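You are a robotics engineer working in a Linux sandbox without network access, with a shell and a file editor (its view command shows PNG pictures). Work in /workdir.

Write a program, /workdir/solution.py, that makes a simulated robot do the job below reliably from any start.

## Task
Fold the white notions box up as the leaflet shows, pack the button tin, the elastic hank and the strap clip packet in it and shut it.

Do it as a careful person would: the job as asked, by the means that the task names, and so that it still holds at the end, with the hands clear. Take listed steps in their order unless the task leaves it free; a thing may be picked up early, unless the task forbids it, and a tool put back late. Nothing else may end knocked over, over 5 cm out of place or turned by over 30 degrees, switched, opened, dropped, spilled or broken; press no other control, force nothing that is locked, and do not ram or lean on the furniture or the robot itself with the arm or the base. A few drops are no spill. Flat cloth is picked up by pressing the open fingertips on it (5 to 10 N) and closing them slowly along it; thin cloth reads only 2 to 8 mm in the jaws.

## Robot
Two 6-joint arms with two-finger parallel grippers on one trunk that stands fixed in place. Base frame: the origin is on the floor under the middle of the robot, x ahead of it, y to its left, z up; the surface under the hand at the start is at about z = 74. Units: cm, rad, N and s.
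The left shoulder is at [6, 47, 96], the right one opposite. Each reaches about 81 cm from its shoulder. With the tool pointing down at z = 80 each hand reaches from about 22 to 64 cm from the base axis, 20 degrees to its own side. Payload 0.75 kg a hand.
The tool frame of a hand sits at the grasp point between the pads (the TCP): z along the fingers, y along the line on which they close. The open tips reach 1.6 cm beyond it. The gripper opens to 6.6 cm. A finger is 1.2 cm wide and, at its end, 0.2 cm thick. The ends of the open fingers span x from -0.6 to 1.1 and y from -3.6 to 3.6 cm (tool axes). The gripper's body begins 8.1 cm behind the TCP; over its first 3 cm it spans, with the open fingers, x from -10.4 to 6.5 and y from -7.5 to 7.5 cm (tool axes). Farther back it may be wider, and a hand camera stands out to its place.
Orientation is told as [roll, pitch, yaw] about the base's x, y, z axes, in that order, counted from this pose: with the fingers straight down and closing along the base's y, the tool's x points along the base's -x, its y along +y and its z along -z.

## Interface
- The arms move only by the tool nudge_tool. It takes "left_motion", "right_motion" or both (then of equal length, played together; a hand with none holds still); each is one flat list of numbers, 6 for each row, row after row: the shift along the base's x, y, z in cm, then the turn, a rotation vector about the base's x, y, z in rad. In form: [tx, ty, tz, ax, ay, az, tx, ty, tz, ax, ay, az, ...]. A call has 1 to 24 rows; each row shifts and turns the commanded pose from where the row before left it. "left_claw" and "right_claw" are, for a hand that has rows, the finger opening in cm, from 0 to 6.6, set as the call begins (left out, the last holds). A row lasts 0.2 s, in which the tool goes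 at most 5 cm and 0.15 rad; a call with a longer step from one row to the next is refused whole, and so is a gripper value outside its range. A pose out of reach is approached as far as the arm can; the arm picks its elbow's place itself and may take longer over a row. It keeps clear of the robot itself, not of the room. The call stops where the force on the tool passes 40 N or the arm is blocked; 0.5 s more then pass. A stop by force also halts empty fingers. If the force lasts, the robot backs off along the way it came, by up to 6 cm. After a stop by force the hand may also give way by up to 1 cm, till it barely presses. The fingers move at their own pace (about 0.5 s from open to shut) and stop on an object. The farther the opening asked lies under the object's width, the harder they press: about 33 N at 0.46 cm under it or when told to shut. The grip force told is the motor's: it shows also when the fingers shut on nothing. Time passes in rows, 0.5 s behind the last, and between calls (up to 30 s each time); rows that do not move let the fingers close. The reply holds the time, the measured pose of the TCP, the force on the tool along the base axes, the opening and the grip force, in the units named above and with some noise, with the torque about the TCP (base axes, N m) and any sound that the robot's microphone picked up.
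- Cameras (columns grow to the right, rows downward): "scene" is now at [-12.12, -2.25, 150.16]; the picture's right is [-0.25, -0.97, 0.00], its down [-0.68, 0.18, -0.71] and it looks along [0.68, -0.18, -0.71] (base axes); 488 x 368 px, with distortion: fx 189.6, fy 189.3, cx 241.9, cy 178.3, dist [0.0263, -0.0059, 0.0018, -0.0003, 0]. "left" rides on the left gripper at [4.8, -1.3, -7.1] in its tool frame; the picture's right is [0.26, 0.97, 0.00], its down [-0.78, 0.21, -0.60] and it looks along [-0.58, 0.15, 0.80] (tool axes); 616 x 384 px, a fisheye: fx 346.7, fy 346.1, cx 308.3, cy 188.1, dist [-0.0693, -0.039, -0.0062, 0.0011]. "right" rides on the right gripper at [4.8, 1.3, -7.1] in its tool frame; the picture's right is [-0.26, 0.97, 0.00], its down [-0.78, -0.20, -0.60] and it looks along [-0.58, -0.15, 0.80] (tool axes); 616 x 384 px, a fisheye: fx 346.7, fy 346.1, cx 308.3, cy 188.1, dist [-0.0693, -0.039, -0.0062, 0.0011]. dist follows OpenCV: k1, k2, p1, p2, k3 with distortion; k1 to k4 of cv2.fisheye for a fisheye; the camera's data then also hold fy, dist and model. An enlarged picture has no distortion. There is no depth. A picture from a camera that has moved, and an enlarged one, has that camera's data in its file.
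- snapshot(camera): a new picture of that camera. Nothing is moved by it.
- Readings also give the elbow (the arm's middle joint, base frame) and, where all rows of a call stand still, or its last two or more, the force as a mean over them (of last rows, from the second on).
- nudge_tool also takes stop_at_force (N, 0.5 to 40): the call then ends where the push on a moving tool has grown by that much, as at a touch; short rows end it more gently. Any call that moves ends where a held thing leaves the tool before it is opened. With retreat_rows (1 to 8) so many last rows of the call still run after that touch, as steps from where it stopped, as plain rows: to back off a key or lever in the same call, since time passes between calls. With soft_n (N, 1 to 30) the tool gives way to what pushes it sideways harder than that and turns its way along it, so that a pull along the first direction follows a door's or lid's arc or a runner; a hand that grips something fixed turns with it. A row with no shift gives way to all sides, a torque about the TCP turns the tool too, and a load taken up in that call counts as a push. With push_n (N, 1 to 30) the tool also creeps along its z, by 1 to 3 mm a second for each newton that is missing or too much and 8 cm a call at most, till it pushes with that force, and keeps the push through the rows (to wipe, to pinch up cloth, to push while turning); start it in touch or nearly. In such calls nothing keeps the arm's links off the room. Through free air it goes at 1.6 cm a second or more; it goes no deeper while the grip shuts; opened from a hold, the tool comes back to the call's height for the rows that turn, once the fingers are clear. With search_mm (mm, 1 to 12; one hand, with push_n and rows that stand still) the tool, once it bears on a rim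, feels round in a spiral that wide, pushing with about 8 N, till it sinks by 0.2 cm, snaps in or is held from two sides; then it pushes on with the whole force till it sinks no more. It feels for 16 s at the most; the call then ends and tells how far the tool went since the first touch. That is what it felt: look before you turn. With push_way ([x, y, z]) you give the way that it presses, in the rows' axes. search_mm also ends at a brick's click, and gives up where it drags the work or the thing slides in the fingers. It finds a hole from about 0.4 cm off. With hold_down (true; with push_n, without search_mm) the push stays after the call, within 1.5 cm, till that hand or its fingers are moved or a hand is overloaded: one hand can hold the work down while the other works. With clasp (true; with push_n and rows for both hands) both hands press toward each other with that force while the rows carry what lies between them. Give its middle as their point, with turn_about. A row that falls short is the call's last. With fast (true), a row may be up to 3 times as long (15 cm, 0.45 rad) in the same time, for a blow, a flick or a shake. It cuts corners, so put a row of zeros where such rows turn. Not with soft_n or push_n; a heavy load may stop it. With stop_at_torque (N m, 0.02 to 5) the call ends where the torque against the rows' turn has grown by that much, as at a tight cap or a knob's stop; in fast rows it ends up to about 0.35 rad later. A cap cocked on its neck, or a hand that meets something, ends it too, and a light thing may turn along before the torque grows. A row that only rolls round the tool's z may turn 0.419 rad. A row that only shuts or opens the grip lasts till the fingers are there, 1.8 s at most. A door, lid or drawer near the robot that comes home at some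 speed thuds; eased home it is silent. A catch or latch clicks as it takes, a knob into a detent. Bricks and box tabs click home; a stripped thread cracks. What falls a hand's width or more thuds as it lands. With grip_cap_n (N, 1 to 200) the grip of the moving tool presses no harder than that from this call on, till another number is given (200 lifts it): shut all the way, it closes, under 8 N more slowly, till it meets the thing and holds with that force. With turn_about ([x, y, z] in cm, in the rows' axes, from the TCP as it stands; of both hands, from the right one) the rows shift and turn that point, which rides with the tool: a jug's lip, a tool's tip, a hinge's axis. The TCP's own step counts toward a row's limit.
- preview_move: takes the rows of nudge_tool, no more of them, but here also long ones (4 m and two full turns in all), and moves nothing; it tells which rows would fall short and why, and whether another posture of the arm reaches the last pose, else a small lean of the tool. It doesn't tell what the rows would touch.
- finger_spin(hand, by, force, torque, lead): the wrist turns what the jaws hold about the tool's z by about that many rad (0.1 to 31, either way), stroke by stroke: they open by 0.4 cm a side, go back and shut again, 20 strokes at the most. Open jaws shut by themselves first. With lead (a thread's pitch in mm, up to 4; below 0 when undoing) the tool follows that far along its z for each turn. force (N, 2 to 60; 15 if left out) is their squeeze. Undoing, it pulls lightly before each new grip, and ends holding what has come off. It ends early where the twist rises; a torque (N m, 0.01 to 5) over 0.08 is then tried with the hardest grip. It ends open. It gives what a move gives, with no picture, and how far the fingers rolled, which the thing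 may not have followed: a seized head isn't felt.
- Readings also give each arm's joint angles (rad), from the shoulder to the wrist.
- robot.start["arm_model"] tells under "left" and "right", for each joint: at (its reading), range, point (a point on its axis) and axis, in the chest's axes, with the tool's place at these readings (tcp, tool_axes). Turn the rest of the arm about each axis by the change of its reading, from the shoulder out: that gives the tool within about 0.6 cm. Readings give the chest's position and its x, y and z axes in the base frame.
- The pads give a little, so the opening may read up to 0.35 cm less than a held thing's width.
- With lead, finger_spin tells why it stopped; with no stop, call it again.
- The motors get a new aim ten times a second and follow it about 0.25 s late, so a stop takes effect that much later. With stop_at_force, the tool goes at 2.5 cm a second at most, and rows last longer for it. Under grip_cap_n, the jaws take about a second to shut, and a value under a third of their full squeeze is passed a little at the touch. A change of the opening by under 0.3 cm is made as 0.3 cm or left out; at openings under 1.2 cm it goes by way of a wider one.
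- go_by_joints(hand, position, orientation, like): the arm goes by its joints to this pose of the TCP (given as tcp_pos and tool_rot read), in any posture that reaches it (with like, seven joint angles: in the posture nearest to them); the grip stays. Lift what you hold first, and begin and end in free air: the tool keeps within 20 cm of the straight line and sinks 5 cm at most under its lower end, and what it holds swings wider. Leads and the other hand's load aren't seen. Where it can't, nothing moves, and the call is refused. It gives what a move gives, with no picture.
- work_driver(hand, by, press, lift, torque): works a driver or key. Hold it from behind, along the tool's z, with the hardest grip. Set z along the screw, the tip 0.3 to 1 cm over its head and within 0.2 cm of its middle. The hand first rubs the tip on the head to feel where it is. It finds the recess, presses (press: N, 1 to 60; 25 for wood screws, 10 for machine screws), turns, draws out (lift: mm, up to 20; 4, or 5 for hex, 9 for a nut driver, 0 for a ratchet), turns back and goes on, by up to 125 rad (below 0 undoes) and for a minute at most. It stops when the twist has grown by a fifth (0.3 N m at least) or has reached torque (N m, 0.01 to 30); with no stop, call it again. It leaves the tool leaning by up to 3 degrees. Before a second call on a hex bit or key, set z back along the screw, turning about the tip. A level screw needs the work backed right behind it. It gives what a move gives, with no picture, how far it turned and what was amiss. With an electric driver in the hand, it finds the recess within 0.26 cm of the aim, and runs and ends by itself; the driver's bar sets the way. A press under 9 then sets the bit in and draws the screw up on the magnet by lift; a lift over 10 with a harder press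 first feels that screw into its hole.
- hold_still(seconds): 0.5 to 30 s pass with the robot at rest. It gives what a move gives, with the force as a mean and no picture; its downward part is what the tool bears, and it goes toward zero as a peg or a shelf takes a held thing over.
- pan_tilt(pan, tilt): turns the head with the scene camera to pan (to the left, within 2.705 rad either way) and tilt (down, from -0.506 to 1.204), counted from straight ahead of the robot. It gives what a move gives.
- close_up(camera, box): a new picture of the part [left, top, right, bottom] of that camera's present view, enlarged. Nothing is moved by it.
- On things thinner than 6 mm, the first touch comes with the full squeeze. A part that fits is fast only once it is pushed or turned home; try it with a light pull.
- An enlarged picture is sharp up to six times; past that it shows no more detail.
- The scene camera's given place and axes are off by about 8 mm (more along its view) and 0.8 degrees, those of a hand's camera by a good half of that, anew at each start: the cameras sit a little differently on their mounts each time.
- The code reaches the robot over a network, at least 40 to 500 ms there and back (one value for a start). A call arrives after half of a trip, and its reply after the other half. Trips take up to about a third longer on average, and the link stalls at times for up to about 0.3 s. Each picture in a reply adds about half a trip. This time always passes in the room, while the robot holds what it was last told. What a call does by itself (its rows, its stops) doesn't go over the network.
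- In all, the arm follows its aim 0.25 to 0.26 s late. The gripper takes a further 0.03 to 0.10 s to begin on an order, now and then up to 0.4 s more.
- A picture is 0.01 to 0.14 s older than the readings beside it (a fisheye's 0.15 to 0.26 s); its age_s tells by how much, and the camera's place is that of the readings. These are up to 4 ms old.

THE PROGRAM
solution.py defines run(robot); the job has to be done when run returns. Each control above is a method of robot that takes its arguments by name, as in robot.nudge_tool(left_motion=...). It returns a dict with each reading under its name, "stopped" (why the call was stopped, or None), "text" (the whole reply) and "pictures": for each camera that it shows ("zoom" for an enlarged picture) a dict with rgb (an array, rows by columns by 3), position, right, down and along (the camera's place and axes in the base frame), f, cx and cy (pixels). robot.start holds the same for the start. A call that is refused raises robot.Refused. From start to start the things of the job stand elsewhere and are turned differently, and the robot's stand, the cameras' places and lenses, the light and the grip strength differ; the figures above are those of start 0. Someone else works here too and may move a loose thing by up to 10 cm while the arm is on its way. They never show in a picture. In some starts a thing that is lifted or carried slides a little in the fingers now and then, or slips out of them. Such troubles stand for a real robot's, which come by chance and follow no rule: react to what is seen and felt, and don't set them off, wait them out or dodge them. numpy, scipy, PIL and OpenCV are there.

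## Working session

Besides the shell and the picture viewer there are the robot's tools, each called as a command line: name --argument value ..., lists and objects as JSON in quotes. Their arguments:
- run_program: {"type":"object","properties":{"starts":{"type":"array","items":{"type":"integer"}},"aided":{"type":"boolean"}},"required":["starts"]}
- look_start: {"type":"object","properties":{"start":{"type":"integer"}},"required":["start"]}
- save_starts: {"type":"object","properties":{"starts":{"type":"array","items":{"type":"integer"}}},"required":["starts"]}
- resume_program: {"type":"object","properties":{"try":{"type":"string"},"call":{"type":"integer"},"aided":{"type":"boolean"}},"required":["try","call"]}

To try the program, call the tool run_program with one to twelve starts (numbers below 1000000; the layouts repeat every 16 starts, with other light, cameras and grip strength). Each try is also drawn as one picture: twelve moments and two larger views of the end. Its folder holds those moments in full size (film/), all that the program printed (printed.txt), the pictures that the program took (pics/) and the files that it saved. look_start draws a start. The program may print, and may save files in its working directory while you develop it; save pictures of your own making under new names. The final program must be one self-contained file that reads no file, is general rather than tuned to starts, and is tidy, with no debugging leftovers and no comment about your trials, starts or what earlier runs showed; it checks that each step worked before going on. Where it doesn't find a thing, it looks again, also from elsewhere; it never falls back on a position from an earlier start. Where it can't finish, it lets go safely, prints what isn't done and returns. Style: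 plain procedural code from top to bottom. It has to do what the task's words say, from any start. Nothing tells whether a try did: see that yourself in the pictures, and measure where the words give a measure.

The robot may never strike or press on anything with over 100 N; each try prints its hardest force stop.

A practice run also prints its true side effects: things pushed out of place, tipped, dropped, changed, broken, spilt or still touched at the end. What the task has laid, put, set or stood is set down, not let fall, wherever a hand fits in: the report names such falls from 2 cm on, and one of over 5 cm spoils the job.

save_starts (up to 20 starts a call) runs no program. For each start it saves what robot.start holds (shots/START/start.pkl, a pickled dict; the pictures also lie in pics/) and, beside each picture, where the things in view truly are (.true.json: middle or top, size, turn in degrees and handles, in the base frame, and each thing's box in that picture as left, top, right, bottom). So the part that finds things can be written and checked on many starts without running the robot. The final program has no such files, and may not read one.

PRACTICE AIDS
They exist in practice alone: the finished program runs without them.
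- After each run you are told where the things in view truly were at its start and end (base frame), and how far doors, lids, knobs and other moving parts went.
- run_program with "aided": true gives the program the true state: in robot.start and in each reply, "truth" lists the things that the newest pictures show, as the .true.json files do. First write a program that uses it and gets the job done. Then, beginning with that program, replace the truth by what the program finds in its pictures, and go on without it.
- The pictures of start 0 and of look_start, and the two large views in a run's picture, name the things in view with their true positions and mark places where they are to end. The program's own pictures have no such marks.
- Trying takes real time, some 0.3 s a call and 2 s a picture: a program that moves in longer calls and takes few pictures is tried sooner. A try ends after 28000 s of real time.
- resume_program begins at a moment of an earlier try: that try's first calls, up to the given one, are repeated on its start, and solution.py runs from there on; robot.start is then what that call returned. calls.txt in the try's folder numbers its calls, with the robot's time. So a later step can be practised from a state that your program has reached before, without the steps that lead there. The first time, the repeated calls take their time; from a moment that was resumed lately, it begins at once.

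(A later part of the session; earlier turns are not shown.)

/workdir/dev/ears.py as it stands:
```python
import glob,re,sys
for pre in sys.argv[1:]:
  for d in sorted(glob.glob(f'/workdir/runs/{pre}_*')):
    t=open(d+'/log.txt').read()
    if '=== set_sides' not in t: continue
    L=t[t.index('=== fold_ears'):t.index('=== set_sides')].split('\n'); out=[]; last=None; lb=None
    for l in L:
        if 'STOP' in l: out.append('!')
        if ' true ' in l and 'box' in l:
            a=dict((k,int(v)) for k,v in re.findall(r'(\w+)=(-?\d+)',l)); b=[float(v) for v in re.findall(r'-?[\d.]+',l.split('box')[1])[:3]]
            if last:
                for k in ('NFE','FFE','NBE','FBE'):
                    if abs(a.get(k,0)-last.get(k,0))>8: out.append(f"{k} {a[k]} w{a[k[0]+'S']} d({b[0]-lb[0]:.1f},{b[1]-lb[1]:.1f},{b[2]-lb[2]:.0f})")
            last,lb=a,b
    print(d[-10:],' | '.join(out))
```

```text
truly, parts that move: white notions box lid turns from 90 (shut) to 0 (open) degrees: 0 at the start, -0.4 to 94 on the way, 94 at the end; white notions box back wall turns from 90 (shut) to 0 (open) degrees: -0 at the start, -0.2 to 90.6 on the way, 87.2 at the end; white notions box right lid wing turns from 90 (shut) to 0 (open) degrees: 0 at the start, 0 to 158.3 on the way, 89.4 at the end; white notions box left lid wing turns from 90 (shut) to 0 (open) degrees: 0 at the start, 0 to 170.2 on the way, 101.6 at the end; white notions box right back ear turns from 90 (shut) to 0 (open) degrees: 0 at the start, -26.2 to 143.5 on the way, 89.3 at the end; white notions box left back ear turns from 90 (shut) to 0 (open) degrees: 0 at the start, -29.5 to 148.4 on the way, 89.3 at the end; white notions box lid flap turns from 90 (shut) to 0 (open) degrees: 0 at the start,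 0 to 126.2 on the way, 85.5 at the end; white notions box right side turns from 90 (shut) to 0 (open) degrees: 0 at the start, 0 to 145.4 on the way, 89.8 at the end

start 71: the program ran to its end; ended at 944 s after 505 calls; force stops 0; side effects: none; picture: runs/104_start71/film.png
truly, at the start (base frame, cm): white notions box middle [45.2, 8.4, 74.1], turned -164.0 degrees; button tin middle [36.8, 32.0, 75.0], turned -92.0 degrees; white notions box inside top [45.3, 8.2, 74.3], turned -164.0 degrees; elastic hank middle [53.2, 30.4, 74.9], turned -95.0 degrees; strap clip packet middle [47.1, -38.6, 75.0], turned -80.0 degrees; white notions box right front ear middle [32.4, 16.2, 74.1], turned to -0.0 degrees (shut 90.0, open 0.0); white notions box right side middle [35.3, 5.6, 74.1], turned to 0.0 degrees (shut 90.0, open 0.0); white notions box right back ear middle [38.2, -4.7, 74.1], turned to 0.0 degrees (shut 90.0, open 0.0); white notions box front wall middle [42.3, 18.8, 74.1], turned to -0.0 degrees (shut 90.0, open 0.0); white notions box wall top middle [41.7, 21.2, 74.1], turned to -0.0 degrees (shut 90.0, open 0.0); white notions box inner wall middle [41.0, 23.6, 74.1], turned to 0.0 degrees (shut 90.0, open 0.0); white notions box right lid wing middle [42.0, -14.8, 74.1], turned to 0.0 degrees (shut 90.0, open 0.0); white notions box back wall middle [48.2, -2.0, 74.1], turned to -0.0 degrees (shut 90.0, open 0.0); white notions box left front ear middle [52.2, 21.8, 74.1], turned to -0.0 degrees (shut 90.0, open 0.0); white notions box lid middle [50.9, -12.0, 74.1], turned to 0.0 degrees (shut 90.0, open 0.0); white notions box left side middle [55.2, 11.2, 74.1], turned to 0.0 degrees (shut 90.0, open 0.0)
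truly, at the end (base frame, cm): white notions box middle [37.7, 4.8, 74.1], turned -179.0 degrees; button tin middle [34.5, 7.6, 75.3], turned -96.0 degrees; white notions box inside top [37.7, 4.6, 74.3], turned -179.0 degrees; elastic hank middle [41.2, 6.1, 75.2], turned -89.0 degrees; strap clip packet middle [35.6, 1.0, 75.3], turned 2.0 degrees; white notions box wall top middle [37.5, 13.1, 78.4], turned to 94.9 degrees (shut 90.0, open 0.0); white notions box front wall middle [37.5, 13.4, 76.3], turned to 89.3 degrees (shut 90.0, open 0.0); white notions box inner wall middle [37.5, 12.7, 76.3], turned to 84.1 degrees (shut 90.0, open 0.0); white notions box lid flap middle [37.5, 12.3, 76.2], turned to 85.0 degrees (shut 90.0, open 0.0); white notions box right side middle [29.6, 4.6, 76.3], turned to 89.8 degrees (shut 90.0, open 0.0); white notions box right lid wing middle [30.0, 4.1, 76.5], turned to 90.1 degrees (shut 90.0, open 0.0); white notions box lid middle [37.7, 4.1, 78.2], turned to 94.5 degrees (shut 90.0, open 0.0); white notions box right back ear middle [32.2, -3.7, 76.3], turned to 89.3 degrees (shut 90.0, open 0.0); white notions box back wall middle [37.9, -4.0, 76.3], turned to 87.2 degrees (shut 90.0, open 0.0); white notions box left lid wing middle [45.1, 4.5, 76.6], turned to 103.0 degrees (shut 90.0, open 0.0); white notions box left side middle [45.9, 5.0, 76.3], turned to 89.8 degrees (shut 90.0, open 0.0)
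truly, parts that move: white notions box right front ear turns from 90 (shut) to 0 (open) degrees: -0 at the start, -35.4 to 142.9 on the way, 89.5 at the end; white notions box right side turns from 90 (shut) to 0 (open) degrees: 0 at the start, -0.9 to 148.2 on the way, 89.8 at the end; white notions box right back ear turns from 90 (shut) to 0 (open) degrees: 0 at the start, -35.3 to 142.8 on the way, 89.3 at the end; white notions box front wall turns from 90 (shut) to 0 (open) degrees: -0 at the start, -0.2 to 90.6 on the way, 89.3 at the end; white notions box wall top turns from 90 (shut) to 0 (open) degrees: -0 at the start, -0 to 97.7 on the way, 94.9 at the end; white notions box inner wall turns from 90 (shut) to 0 (open) degrees: 0 at the start, 0 to 110.5 on the way, 84.1 at the end; white notions box right lid wing turns from 90 (shut) to 0 (open) degrees: 0 at the start, 0 to 161 on the way, 90.1 at the end; white notions box back wall turns from 90 (shut) to 0 (open) degrees: -0 at the start, -0.3 to 90.6 on the way, 87.2 at the end
```

```bash
cd /workdir; python3 sum.py 12; python3 dev/ears.py 104
```

```text
104_start60 t=935 poor=12 slide_box@27 sides@37 ears@106 set_sides@170 front@213 !stopped_in_row_3_(left {click, click} wings@259 pack@373 cbl cel csr shut_lid@435 end@495
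     [496] END FS=89? NS=90 FFE=90? NFE=90 FBE=90? NBE=89 FW=89 WT=95 IW=84 BW=87 lid=93 fwing=101 nwing=90 flap=86 | box [38.5, 5.6] -1 
104_start61 t=1083 poor=45 slide_box@27 cbl cel sides@78 ears@156 set_sides@220 front@261 !stopped_in_row_3_(left {click, click} wings@303 <<Again: the near wing is not to be seen>> slide_box@367 wings@368 pack@459 cbl cel csr shut_lid@522 end@582
     [583] END FS=89? NS=90 FFE=90 NFE=90? FBE=89 NBE=89 FW=89 WT=95 IW=84 BW=87 lid=95 fwing=103? nwing=90 flap=85 | box [37.7, 4.9] -1 
104_start62 t=954 poor=27 slide_box@27 csr sides@57 ears@125 set_sides@190 front@236 {click, click} wings@283 pack@381 cbl cel csr shut_lid@446 end@512
     [513] END FS=89? NS=90 FFE=90 NFE=90? FBE=89 NBE=89 FW=89 WT=95 IW=84 BW=87 lid=93 fwing=103? nwing=90 flap=86 | box [37.7, 4.9] -2 
104_start63 t=1003 poor=20 slide_box@27 sides@44 ears@114 !40 set_sides@191 front@236 {click, click} wings@279 <<Again: the near wing is not to be seen>> slide_box@326 wings@336 pack@420 cbl cel csr shut_lid@480 end@540
     [541] END FS=89? NS=90 FFE=90 NFE=90? FBE=92? NBE=89 FW=89 WT=95 IW=84 BW=87 lid=92 fwing=103 nwing=89 flap=88 | box [37.5, 4.4] 1 
104_start64 t=1107 poor=10 slide_box@27 sides@37 ears@106 set_sides@171 front@215 !stopped_in_row_3_(left {click, click} wings@257 pack@365 cbl cel csr shut_lid@424 end@484
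     [485] END FS=89? NS=90 FFE=90? NFE=90 FBE=90? NBE=89 FW=89 WT=95 IW=84 BW=87 lid=95 fwing=102? nwing=89 flap=85 | box [38.1, 4.3] -6 
104_start65 t=1076 poor=7 slide_box@27 cbl cel sides@82 ears@154 !40 set_sides@228 front@271 {click, click} wings@313 pack@404 cbl cel csr shut_lid@468 end@527
     [528] END FS=90? NS=90 FFE=90? NFE=90 FBE=91? NBE=89 FW=89 WT=95 IW=84 BW=87 lid=94 fwing=103? nwing=90 flap=85 | box [38.8, 4.8] 2 
104_start66 t=1077 poor=30 slide_box@27 sides@44 ears@151 set_sides@227 front@280 {click, click} wings@324 !40 pack@437 cbl cel csr shut_lid@504 end@571
     [572] END FS=90? NS=90 FFE=90 NFE=90 FBE=90? NBE=89 FW=89 WT=95 IW=84 BW=87 lid=93 fwing=103? nwing=89 flap=86 | box [39.4, 3.6] -10 
104_start67 t=1056 poor=16 slide_box@27 csr sides@63 ears@138 set_sides@202 front@247 {click, click} wings@292 pack@390 cbl cel csr shut_lid@456 end@517
     [518] END FS=89? NS=90 FFE=90 NFE=90? FBE=89 NBE=89 FW=89 WT=95 IW=84 BW=87 lid=94 fwing=101? nwing=89 flap=85 | box [37.7, 4.4] -1 
104_start68 t=995 poor=9 slide_box@27 csr sides@61 ears@129 set_sides@193 front@234 !stopped_in_row_3_(left {click, click} wings@276 !40 pack@404 cbl cel csr shut_lid@462 end@522
     [523] END FS=88? NS=90 FFE=90? NFE=90 FBE=90? NBE=89 FW=89 WT=95 IW=84 BW=87 lid=94 fwing=103 nwing=91 flap=86 | box [39.1, 5.4] 0 
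104_start69 t=1068 poor=16 slide_box@27 sides@44 ears@115 set_sides@190 front@235 {click, click} wings@278 !40 pack@413 cbl cel cel csr shut_lid@493 end@555
     [556] END FS=89? NS=90 FFE=90 NFE=90? FBE=89 NBE=89 FW=89 WT=95 IW=84 BW=87 lid=95 fwing=103? nwing=90 flap=85 | box [38.4, 4.8] -3 
104_start70 t=1191 poor=45 slide_box@27 cbl sides@62 ears@141 set_sides@215 front@279 {click, click} wings@320 pack@411 cbl cel csr shut_lid@473 end@537
     [538] END FS=90? NS=90 FFE=90? NFE=90 FBE=89 NBE=89 FW=89 WT=95 IW=84 BW=87 lid=94 fwing=102? nwing=89 flap=86 | box [38.6, 4.8] -3 
104_start71 t=940 poor=15 slide_box@27 sides@44 ears@120 set_sides@188 front@231 !stopped_in_row_3_(left {click, click} wings@273 pack@367 cbl cbl cel csr shut_lid@444 end@504
     [505] END FS=89? NS=90 FFE=90? NFE=90 FBE=90? NBE=89 FW=89 WT=95 IW=84 BW=87 lid=94 fwing=103 nwing=90 flap=85 | box [37.7, 4.8] 1 
04_start60 NFE 85 w79 d(0.0,0.0,1) | FFE 87 w78 d(0.0,0.0,-1) | NBE 85 w79 d(0.0,0.0,0) | FBE 86 w78 d(0.3,0.1,3)
04_start61 NFE 86 w77 d(0.0,0.0,0) | FFE 86 w76 d(0.0,0.0,0) | NBE 86 w80 d(0.0,0.0,0) | FBE 88 w76 d(0.0,0.0,0)
04_start62 NFE 83 w77 d(0.0,0.0,0) | FFE 84 w74 d(0.0,0.0,0) | NBE 85 w81 d(0.0,0.0,0) | FBE 88 w76 d(0.0,0.1,1)
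04_start63 NFE 84 w79 d(0.0,0.0,0) | FFE 86 w77 d(0.0,0.0,0) | NBE 85 w80 d(0.0,0.0,0) | ! | FBE 72 w81 d(0.7,0.1,4) | FBE 92 w76 d(0.0,0.1,0)
04_start64 NFE 84 w76 d(0.0,0.0,0) | FFE 87 w77 d(0.0,0.0,0) | NBE 87 w77 d(0.0,0.0,0) | FBE 86 w76 d(0.0,0.0,0)
04_start65 NFE 86 w76 d(0.0,0.0,0) | FFE 85 w75 d(0.0,0.0,0) | NBE 84 w80 d(-0.1,0.0,0) | ! | FBE 70 w76 d(0.5,0.1,3) | FBE 92 w78 d(0.5,0.2,3)
04_start66 NFE 85 w76 d(0.0,0.0,0) | FFE 75 w80 d(0.5,-0.2,-3) | FFE 90 w73 d(0.0,-0.1,0) | NBE 85 w78 d(-0.1,0.1,0) | FBE 89 w73 d(0.1,0.0,0)
04_start67 NFE 86 w79 d(0.0,0.0,0) | FFE 85 w75 d(0.0,0.0,0) | NBE 88 w81 d(0.0,0.0,0) | FBE 87 w77 d(0.0,0.0,0)
04_start68 NFE 85 w80 d(0.0,0.0,0) | FFE 87 w76 d(0.0,0.0,0) | NBE 85 w81 d(0.0,0.1,0) | FBE 88 w77 d(0.0,0.1,1)
04_start69 NFE 84 w76 d(0.0,0.0,0) | FFE 76 w81 d(0.4,-0.2,-2) | FFE 93 w76 d(0.0,0.0,0) | NBE 87 w81 d(0.0,0.1,-1) | FBE 87 w75 d(0.0,0.0,1)
04_start70 NFE 84 w76 d(0.0,0.0,0) | FFE 86 w76 d(0.0,0.0,-1) | NBE 85 w78 d(-0.1,0.1,-1) | FBE 88 w78 d(0.0,0.1,1)
04_start71 NFE 85 w82 d(0.0,0.0,0) | FFE 87 w77 d(0.0,0.0,0) | NBE 85 w78 d(0.0,0.0,0) | FBE 88 w75 d(0.0,0.0,0)
```

```bash
cd /workdir && ls && cat final.py && wc -l src/*.py && ls runs | tail -15
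```

```text
__pycache__
build.sh
dev
ed.py
final.py
last.sh
mk.sh
mont.py
old
pics
runs
shots
solution.py
src
start0
sum.py
tmp
import glob,re,sys
s='\n\n'.join(open(f).read().strip('\n')+'\n' for f in sorted(glob.glob('/workdir/src/*.py')))
L=[l for l in s.split('\n') if not re.match(r"\s*(trace\(|show\(|peek\(|titems\(|print\('plan'|for h in HANDS: show)",l)]
s=re.sub(r'\n{4,}','\n\n\n','\n'.join(L))
open(sys.argv[1] if len(sys.argv)>1 else '/workdir/solution.py','w').write(s)
   71 src/a_base.py
  143 src/b_model.py
  275 src/c_arm.py
  368 src/d_vision.py
  124 src/e_start.py
  298 src/f_crease.py
   81 src/g_ears.py
   91 src/h_front.py
  247 src/i_items.py
  155 src/j_lid.py
   50 src/k_run.py
 1903 total
101_start56
102_start56
103_start50
104_start60
104_start61
104_start62
104_start63
104_start64
104_start65
104_start66
104_start67
104_start68
104_start69
104_start70
104_start71
```

```bash
cd /workdir && python3 final.py && python3 -m py_compile solution.py && wc solution.py && sed -n 1,500p solution.py
```

```text
 1872 10866 81983 solution.py
"""Fold the notions box, pack it and shut it.

Lengths are in cm, fold angles in degrees. In the box's own frame x points away from the robot,
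y towards the double front wall and z up; the lid lies on the side of negative y.
"""
import re
from types import SimpleNamespace

import cv2
import numpy as np
from scipy.ndimage import map_coordinates
from scipy.optimize import least_squares
from scipy.spatial import ConvexHull
from scipy.spatial.transform import Rotation

HANDS = ('left', 'right')
UP = np.array([0.0, 0.0, 1.0])
S = SimpleNamespace(clicks=0, holder=None, spot=None, white={})


class Trouble(Exception):
    """A step can't be finished."""


# ---------------------------------------------------------------- geometry

def unit(v):
    return np.asarray(v, float) / np.linalg.norm(v)


def turn(vector):
    return Rotation.from_rotvec(vector).as_matrix()


def turn_vector(matrix):
    return Rotation.from_matrix(matrix).as_rotvec()


def wrap(angle):
    return (angle + np.pi) % (2 * np.pi) - np.pi


def tool_axes(fingers, closing):
    """Tool axes for fingers that point one way and close, as nearly as they can, along another."""
    z = unit(fingers)
    y = unit(np.asarray(closing, float) - z * np.dot(closing, z))
    return np.column_stack([np.cross(y, z), y, z])


def inside(points, outline):
    """Which of the points lie in the polygon."""
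    a = np.asarray(outline, float)
    b = np.roll(a, -1, axis=0)
    x, y = points[:, :1], points[:, 1:2]
    crosses = (a[:, 1] > y) != (b[:, 1] > y)
    at = a[:, 0] + (y - a[:, 1]) * (b[:, 0] - a[:, 0]) / (b[:, 1] - a[:, 1] + 1e-12)
    return (crosses & (x < at)).sum(1) % 2 == 1


def mirror(points):
    return [(-x, y) for x, y in points[::-1]]


def both(half):
    return half + mirror(half)


def block(xs, ys, zs):
    return [(x, y, z) for x in xs for y in ys for z in zs]


# ---------------------------------------------------------------- the box

TABLE = 74.0
HALF = 0.15
SIDE = [(8.15, -8.35), (12.35, -8.35), (12.35, 8.35), (8.15, 8.35)]
FRONT_EAR = [(8.4, 8.32), (12.2, 8.32), (12.2, 11.78), (11.18, 13.8), (8.4, 13.8)]
BACK_EAR = [(8.4, -13.28), (11.2, -13.28), (12.18, -11.3), (12.18, -8.33), (8.4, -8.33)]
WING = [(7.7, -28.5), (11.15, -27.15), (11.15, -17.32), (10.52, -16.05), (9.83, -14.95), (9.07, -14.11),
        (8.35, -13.65), (7.7, -13.5)]
INNER_WALL = [(7.8, 13.63), (7.5, 17.6), (6.16, 17.6), (6.02, 17.9), (2.9, 17.9), (2.72, 17.6)]
SLOT = [(2.65, 8.15), (6.25, 8.15), (6.25, 7.72), (2.65, 7.72)]

# Each panel of the flat blank: the panel it hangs on, a point of its crease, the way it runs from there, its outline.
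PANELS = {
    'floor': (None, (0, 0), (0, 0), both([(8.15, -8.68), (8.15, 8.65)])),
    'far side': ('floor', (8.15, 0), (1, 0), SIDE),
    'near side': ('floor', (-8.15, 0), (-1, 0), mirror(SIDE)),
    'far front ear': ('far side', (10.3, 8.32), (0, 1), FRONT_EAR),
    'near front ear': ('near side', (-10.3, 8.32), (0, 1), mirror(FRONT_EAR)),
    'far back ear': ('far side', (10.3, -8.33), (0, -1), BACK_EAR),
    'near back ear': ('near side', (-10.3, -8.33), (0, -1), mirror(BACK_EAR)),
    'front wall': ('floor', (0, 8.65), (0, 1), both([(8.22, 8.65), (8.22, 12.95)])),
    'wall top': ('front wall', (0, 12.95), (0, 1), both([(7.8, 12.95), (7.8, 13.63)])),
    'inner wall': ('wall top', (0, 13.63), (0, 1), both(INNER_WALL)),
    'back wall': ('floor', (0, -8.68), (0, -1), both([(8.1, -12.98), (8.1, -8.68)])),
    'lid': ('back wall', (0, -12.98), (0, -1), both([(7.7, -29.28), (7.7, -12.98)])),
    'far wing': ('lid', (7.7, -21), (1, 0), WING),
    'near wing': ('lid', (-7.7, -21), (-1, 0), mirror(WING)),
    'flap': ('lid', (0, -29.28), (0, -1), both([(6.05, -32.6), (7.16, -29.28)])),
}
NAMES = list(PANELS)
PIVOT = np.array([[*PANELS[n][1], 0.0] for n in NAMES])
HINGE = np.array([[PANELS[n][2][1], -PANELS[n][2][0], 0.0] for n in NAMES])


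def ancestors(name):
    return [] if name is None else [name] + ancestors(PANELS[name][0])


CARRIES = np.array([[hinge in ancestors(panel) for hinge in NAMES] for panel in NAMES])


def cut_edges(step=0.35):
    """Points on both faces of the blank's cut edges: their panels, their places and the outward directions."""
    found = []
    loops = [(k, PANELS[n][3]) for k, n in enumerate(NAMES)] + [(0, SLOT), (0, mirror(SLOT))]
    for number, (k, outline) in enumerate(loops):
        for a, b in zip(np.array(outline), np.roll(outline, -1, axis=0)):
            length = np.linalg.norm(b - a)
            out = np.array([b[1] - a[1], a[0] - b[0]]) / length
            count = int(length / step + 0.3)
            for p in a + np.outer((np.arange(count) + 0.5) / max(count, 1), b - a):
                joined = any(inside((p + 0.08 * out)[None], PANELS[n][3])[0] for n in NAMES)
                if number >= len(NAMES) or not joined:
                    found += [[k, *p, level, *out, 0] for level in (-HALF, HALF)]
    found = np.array(found)
    return found[:, 0].astype(int), found[:, 1:4], found[:, 4:7]


EDGE_PANEL, EDGE_AT, EDGE_OUT = cut_edges()


def panel_frames(place, folds):
    """The rotations and offsets that carry the flat panels into the base frame (folds in rad)."""
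    turns = turn(HINGE * folds[:, None])
    Rs, ts = [turn(UP * place[2])], [np.array([place[0], place[1], TABLE + HALF])]
    for k in range(1, len(NAMES)):
        parent = NAMES.index(PANELS[NAMES[k]][0])
        Rs.append(Rs[parent] @ turns[k])
        ts.append(ts[parent] + Rs[parent] @ (PIVOT[k] - turns[k] @ PIVOT[k]))
    return np.array(Rs), np.array(ts)


def carried(frames, panels, points):
    return np.einsum('nij,nj->ni', frames[0][panels], points) + frames[1][panels]


def seen_edges(frames, eye):
    """Which edge points show a step from white card to the dark cut or the table, where, and along and across which ways."""
    Rs, ts = frames
    points = carried(frames, EDGE_PANEL, EDGE_AT)
    face = Rs[EDGE_PANEL, :, 2] * np.sign(EDGE_AT[:, 2:])
    out = np.einsum('nij,nj->ni', Rs[EDGE_PANEL], EDGE_OUT)
    sight = (eye - points) / np.linalg.norm(eye - points, axis=1)[:, None]
    own_face, cut = (face * sight).sum(1) > 0.12, (out * sight).sum(1) > 0.3
    hidden, backed = np.zeros((2, len(points)), bool)
    for k, name in enumerate(NAMES):
        a, e = (points - ts[k]) @ Rs[k], (eye - ts[k]) @ Rs[k]
        for level in (-HALF, HALF):
            t = (level - a[:, 2]) / (e[2] - a[:, 2])
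            hit = (EDGE_PANEL != k) & inside(a + t[:, None] * (e - a), PANELS[name][3])
            hidden |= hit & (t > 1e-4) & (t < 1)
            backed |= hit & (t < -1e-4) & (level * e[2] > 0)
    seen = ~hidden & np.where(cut, own_face | backed, own_face & ~backed)
    return seen, EDGE_AT * (1 - 0.25 * np.outer(cut, UP)), np.cross(out, face), np.where(cut[:, None], -face, out)


# ---------------------------------------------------------------- what is believed

# One vector holds the box's place, its folds, both arms' joint offsets and the head camera's error.
PLACE = slice(0, 3)
FOLDS = slice(3, 18)
OFFSET = {'left': slice(18, 24), 'right': slice(24, 30)}
HEAD = slice(30, 36)


def reset_belief():
    S.x = np.zeros(36)
    joints = np.radians([2.5, 0.6, 0.8, 5, 3, 4])
    S.cov = np.diag(np.r_[10, 10, 1, np.full(15, 0.004), joints, joints, 0.8, 0.8, 0.8, 0.015, 0.015, 0.015] ** 2)


def fold(name):
    return np.degrees(S.x[FOLDS][NAMES.index(name)])


def expect(name, angle, doubt):
    """Forget what was seen of a fold and take it to be at about this angle."""
    k = FOLDS.start + NAMES.index(name)
    S.x[k] = np.radians(angle)
    S.cov[k, :] = S.cov[:, k] = 0
    S.cov[k, k] = np.radians(doubt) ** 2


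def loosen(shift, folds=0.0):
    """Allow for the box having slid, and its folds having changed, by about this much."""
    S.cov[PLACE, PLACE] += np.diag([shift, shift, shift / 10]) ** 2
    S.cov[FOLDS, FOLDS] += np.diag((np.abs(S.x[FOLDS]) > 0.1) * np.radians(folds)) ** 2


def box_axes():
    return turn(UP * S.x[2])


def at_box(point):
    """A point of the box's frame, whose z counts from the table, in the base frame."""
    return box_axes() @ np.asarray(point, float) + [S.x[0], S.x[1], TABLE]


def in_box(point):
    return (np.asarray(point, float) - [S.x[0], S.x[1], TABLE]) @ box_axes()


# ---------------------------------------------------------------- the arms

TIP = np.array([0.3, 0.0, 1.6])
FINGER = [(x, y, z) for z, xs, ys in ((1.6, (-0.2, 0.8), (0.0, 0.2)), (-3.7, (-2.05, 2.15), (0.45, 2.1)),
                                      (-5.4, (-2.75, 3.25), (0.6, 2.8)), (-8.0, (-2.15, 2.65), (0.6, 2.8)))
          for x in xs for y in ys]
HAND_BODY = [block((-2.3, 2.8), (-7.7, 7.7), (-11, -8)), block((-3, 3.5), (-3, 3), (-22, -8)),
             block((-10.5, 0), (-2.8, 2.8), (-15.5, -9.5)), block((2, 6.3), (-2.6, 2.6), (-9.5, -5.8))]
OPEN = 6.6
STIFFNESS = np.array([84.0, 275.0, 290.0, 47.0, 90.0, 10.0])


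def load_arm(hand):
    model = S.robot.start['arm_model'][hand]
    used = [k for k, axis in enumerate(model['axis']) if np.any(axis)]
    chest = np.array(S.robot.start['chest position'])
    return SimpleNamespace(
        used=used, at=np.array(model['at'])[used], range=np.array(model['range'])[used],
        axis=np.array([unit(model['axis'][k]) for k in used]), point=np.array(model['point'])[used] + chest,
        tcp=np.array(model['tcp']) + chest, axes=Rotation.from_matrix(np.array(model['tool_axes']).T).as_matrix(),
        aim=None, lead=None, push=None, bend=None, sent=None, moves=0, slack=np.zeros(6), mount=None)


def chain(hand, q):
    """The TCP, the tool axes, and the joints' axes and points at these joint angles."""
    arm = S.arm[hand]
    R, t, axes, points = np.eye(3), np.zeros(3), [], []
    for axis, point, T in zip(arm.axis, arm.point, turn(arm.axis * (q - arm.at)[:, None])):
        axes.append(R @ axis)
        points.append(R @ point + t)
        t, R = t + R @ (point - T @ point), R @ T
    return R @ arm.tcp + t, R @ arm.axes, np.array(axes), np.array(points)


def solve_joints(hand, pose, q):
    """Joint angles near q for a pose of the TCP, and by how much they miss it."""
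    low, high = S.arm[hand].range.T
    for _ in range(50):
        p, R, axes, points = chain(hand, q)
        miss = np.r_[pose[0] - p, 20 * turn_vector(pose[1] @ R.T)]
        if np.abs(miss).max() < 2e-3:
            break
        J = np.vstack([np.cross(axes, p - points).T, 20 * axes.T])
        step = np.linalg.solve(J.T @ J + 0.1 * np.eye(6), J.T @ miss)
        q = np.clip(q + step / max(1.0, np.abs(step).max() / 0.3), low + 0.02, high - 0.02)
    return q, np.abs(miss).max()


def posture(hand, pose):
    """Joint angles for a pose anywhere in reach, with the wrist not flipped; None if there are none."""
    for roll in (0.0, 2.0, -2.0):
        q, miss = solve_joints(hand, pose, np.array([0.7, 0.5, 1.2, 0.0, 1.2, roll]))
        if miss < 0.02 and abs(q[3]) < 2.0:
            return q
    return None


def ease(hand, poses):
    """The least margin, in rad, that the poses leave to a stretched arm, a straight wrist and the joints' ends."""
    low, high = S.arm[hand].range.T
    q, least = posture(hand, poses[0]), 0.5
    if q is None:
        return -1.0
    for pose in poses:
        q, miss = solve_joints(hand, pose, q)
        least = min(least, q[2] - 0.25, abs(q[4]) - 0.1, (q - low).min(), (high - q).min(), 0.5 - 10 * miss)
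    return least


def easiest(hand, choices, poses_for, enough=0.5):
    """The choice whose poses the arm takes most easily; the earlier choices are preferred."""
    return choices[int(np.argmax([min(enough, ease(hand, poses_for(c))) - 0.02 * k for k, c in enumerate(choices)]))]


def read_pose(hand):
    angles = Rotation.from_euler('xyz', S.reading[hand + '_tool_rot']).as_matrix()
    return np.array(S.reading[hand + '_tcp_pos'], float), angles @ np.diag([-1.0, 1.0, -1.0])


def read_joints(hand):
    """The motors' joint angles, worked out from the pose reading, which is the finer one."""
    return solve_joints(hand, read_pose(hand), np.array(S.reading[hand + '_joint angles'])[S.arm[hand].used])[0]


def offset(hand):
    return S.x[OFFSET[hand]] + S.arm[hand].slack


def pose_now(hand):
    """Where the TCP truly is."""
    return chain(hand, read_joints(hand) + offset(hand))[:2]


def pose_aimed(hand):
    """Where the TCP would be if nothing were in its way."""
    return chain(hand, S.arm[hand].aim + offset(hand))[:2]


def tip_now(hand, point=TIP):
    p, R = pose_now(hand)
    return p + R @ point


def opening(hand):
    return S.reading[hand + '_grip_width']


def note(reply):
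    if 'left_tcp_pos' in reply:
        S.reading = reply
    S.clicks += sum(line.count('click') for line in reply['text'].splitlines() if line.startswith('heard'))
    return reply


def give(hand, q):
    """How far the joints sag under the arm's weight, and how far friction lets them lag."""
    p, R, axes, points = chain(hand, q)
    elbow, grip = (np.cross(axes, centre - points)[:, 2] / 100 for centre in (points[2], p - 10 * R[:, 2]))
    sag = -np.array([0, 1.98, 0.99, 5.88, 3.07, 0]) * grip - [0, 1.32 * elbow[1], 0, 0, 0, 0]
    return np.radians(sag), np.radians([0.04, 0.13 + 1.4 * abs(grip[1]), 0.42, 0.2, 0.18, 0.22])


def bend_for(hand, q, force):
    """How far the joints have to be told beyond their angles for the fingertips to push with this force."""
    p, R, axes, points = chain(hand, q)
    return np.cross(axes, (p + R @ TIP - points) / 100) @ force / STIFFNESS


def command_for(hand, q):
    """The pose to ask for, so that the motors come to rest at these angles."""
    arm = S.arm[hand]
    return chain(hand, q + arm.bend + arm.lead - give(hand, q)[0])[:2]


def start_from_here(hand):
    """Take the arm's aim to be where it stands."""
    arm = S.arm[hand]
    arm.aim, arm.moves = read_joints(hand), 0
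    arm.lead, arm.push, arm.bend = np.zeros(6), np.zeros(3), np.zeros(6)
    arm.sent = command_for(hand, arm.aim)


def in_free_air(hand):
    """After a move on which the hand touched nothing, learn what the arm was truly told."""
    arm = S.arm[hand]
    q = read_joints(hand)
    gain = 1.0 if arm.moves == 0 else 0.5
    p, R = command_for(hand, q)
    arm.sent = arm.sent[0] + gain * (p - arm.sent[0]), turn(gain * turn_vector(R @ arm.sent[1].T)) @ arm.sent[1]
    arm.aim, arm.moves = q, arm.moves + 1


def row_to(hand, q, force):
    """The row that takes a hand on to true joint angles, leading each joint by its sag, friction and load.

    A hard press on the table takes the arm's weight off the joints, and with it some of their friction.
    """
    arm, aim = S.arm[hand], q - offset(hand)
    lag, bend = give(hand, aim)[1] * np.interp(-force[2], [10, 18], [1, 0.5]), bend_for(hand, aim, force)
    arm.lead = np.clip(arm.lead + 8 * (aim + bend - arm.aim - arm.bend), -lag, lag)
    arm.aim, arm.bend, arm.push = aim, bend, force
    p, R = command_for(hand, aim)
    step, swing = p - arm.sent[0], turn_vector(R @ arm.sent[1].T)
    over = max(1.0, np.linalg.norm(step) / 4.9, np.linalg.norm(swing) / 0.148)
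    arm.sent = arm.sent[0] + step / over, turn(swing / over) @ arm.sent[1]
    return [float(v) / over for v in (*step, *swing)]


def drive(paths, claws=None, pushes=None, loaded=False, **options):
    """Play paths of true joint angles, one set to a row. Returns why the motion was stopped, or None.

    A hand's push is given row by row, or as one force that is reached within three rows.
    Card that slides out between the fingers stops a call too; unless the hand is loaded, the motion then goes on.
    """
    count, steps = max(len(path) for path in paths.values()), {}
    for hand in HANDS:
        now, path = S.arm[hand].push, paths.get(hand, [S.arm[hand].aim + offset(hand)])
        forces = (pushes or {}).get(hand, now)
        if np.ndim(forces) < 2:
            forces = now + np.outer(np.arange(1, min(3, count) + 1) / min(3, count), forces - now)
        steps[hand] = [(path[min(k, len(path) - 1)], forces[min(k, len(forces) - 1)]) for k in range(count + 3)]
    first, end, hands = 0, count, list(paths)
    while first < end:
        call = {hand + '_claw': float(width) for hand, width in (claws or {}).items()}
        for hand in hands:
            call[hand + '_motion'] = [v for step in steps[hand][first:min(first + 24, end)] for v in row_to(hand, *step)]
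        stopped = note(S.robot.nudge_tool(**call, **options))['stopped']
        if not stopped:
            first += 24
            continue
        for hand in HANDS:
            start_from_here(hand)
        row = re.search(r'row (\d+).*left the tool', stopped)
        if loaded or not row:
            return stopped
        first, end, hands = first + max(1, int(row[1])), count + 3, HANDS
    return None


def line_path(hand, poses, pace):
    """Joint angles along straight lines through the poses, at this many cm to a row."""
    q = S.arm[hand].aim + offset(hand)
    p, R = chain(hand, q)[:2]
    path = []
    for p_next, R_next in poses:
        swing = turn_vector(R_next @ R.T)
        count = max(1, int(np.ceil(max(np.linalg.norm(p_next - p) / pace, np.linalg.norm(swing) / min(0.11, 0.1 * pace)))))
        for t in np.arange(1, count + 1) / count:
            q, miss = solve_joints(hand, (p + t * (p_next - p), turn(t * swing) @ R), q)
            if miss > 0.5:
                raise Trouble(f'the {hand} hand does not reach {np.round(p_next, 1)}')
            path.append(q)
        p, R = p_next, R_next
    return path


def glide(hand, poses, pace=1.0, claw=None, push=None, **options):
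    claws, pushes = (None if value is None else {hand: value} for value in (claw, push))
    return drive({hand: line_path(hand, poses, pace)}, claws, pushes, **options)


def follow(hand, steps, claw=None, **options):
    """Play poses, one to a row, each with the force that the fingertips are to push with there."""
    q, path = S.arm[hand].aim + offset(hand), []
    for pose, _ in steps:
        q, miss = solve_joints(hand, pose, q)
        if miss > 0.5:
            raise Trouble(f'the {hand} hand does not reach {np.round(pose[0], 1)}')
        path.append(q)
    forces = np.array([force for _, force in steps])
    return drive({hand: path}, None if claw is None else {hand: claw}, {hand: forces}, **options)


def shift(hand, by, pace=1.0, **options):
    p, R = pose_aimed(hand)
    return glide(hand, [(p + by, R)], pace, **options)


def settle(hand, pose, within=0.17, tries=3):
    """Correct the hand, which touches nothing, until it stands at the pose."""
    for _ in range(tries):
        p, R = pose_now(hand)
        if np.linalg.norm(pose[0] - p) < within and np.linalg.norm(turn_vector(pose[1] @ R.T)) < 0.02:
            return
        glide(hand, [pose], 1.5)
        in_free_air(hand)


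def joint_path(hand, pose):
    """Joint angles from here to a pose, with all joints turning evenly."""
    goal = posture(hand, pose)
    if goal is None:
        raise Trouble(f'the {hand} hand does not reach {np.round(pose[0], 1)}')
    start = S.arm[hand].aim + offset(hand)
    fine = [chain(hand, start + t * (goal - start))[:2] for t in np.linspace(0, 1, 11)]
    rate = max(max(np.linalg.norm(b[0] - a[0]) / 3.5, np.linalg.norm(turn_vector(b[1] @ a[1].T)) / 0.115)
               for a, b in zip(fine, fine[1:]))
    count = max(1, int(np.ceil(10 * rate)))
    return [start + (goal - start) * k / count for k in range(1, count + 1)]


def travel(poses, claws=None):
    """Swing one or both hands through free air."""
    stopped = drive({hand: joint_path(hand, pose) for hand, pose in poses.items()}, claws)
    for hand in poses:
        in_free_air(hand)
    return stopped


def box_pose(point, fingers, closing, on_hand=TIP):
    """The pose that puts a point of the hand at a point of the box, with directions in the box's frame."""
    R = box_axes() @ tool_axes(fingers, closing)
    return at_box(point) - R @ on_hand, R


# ---------------------------------------------------------------- cameras

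MOUNT_AT = np.array([4.82, 1.28, -7.09])
MOUNT_AXES = np.array([[-0.2560, 0.9667, 0.0], [-0.7758, -0.2054, -0.5966], [-0.5767, -0.1528, 0.8026]]).T


def project(cam, points):
    """Pixels of points of the base frame."""
    d = np.atleast_2d(points) - cam['position']
    x, y, z = d @ cam['right'], d @ cam['down'], d @ cam['along']
    k = cam.get('dist')
```

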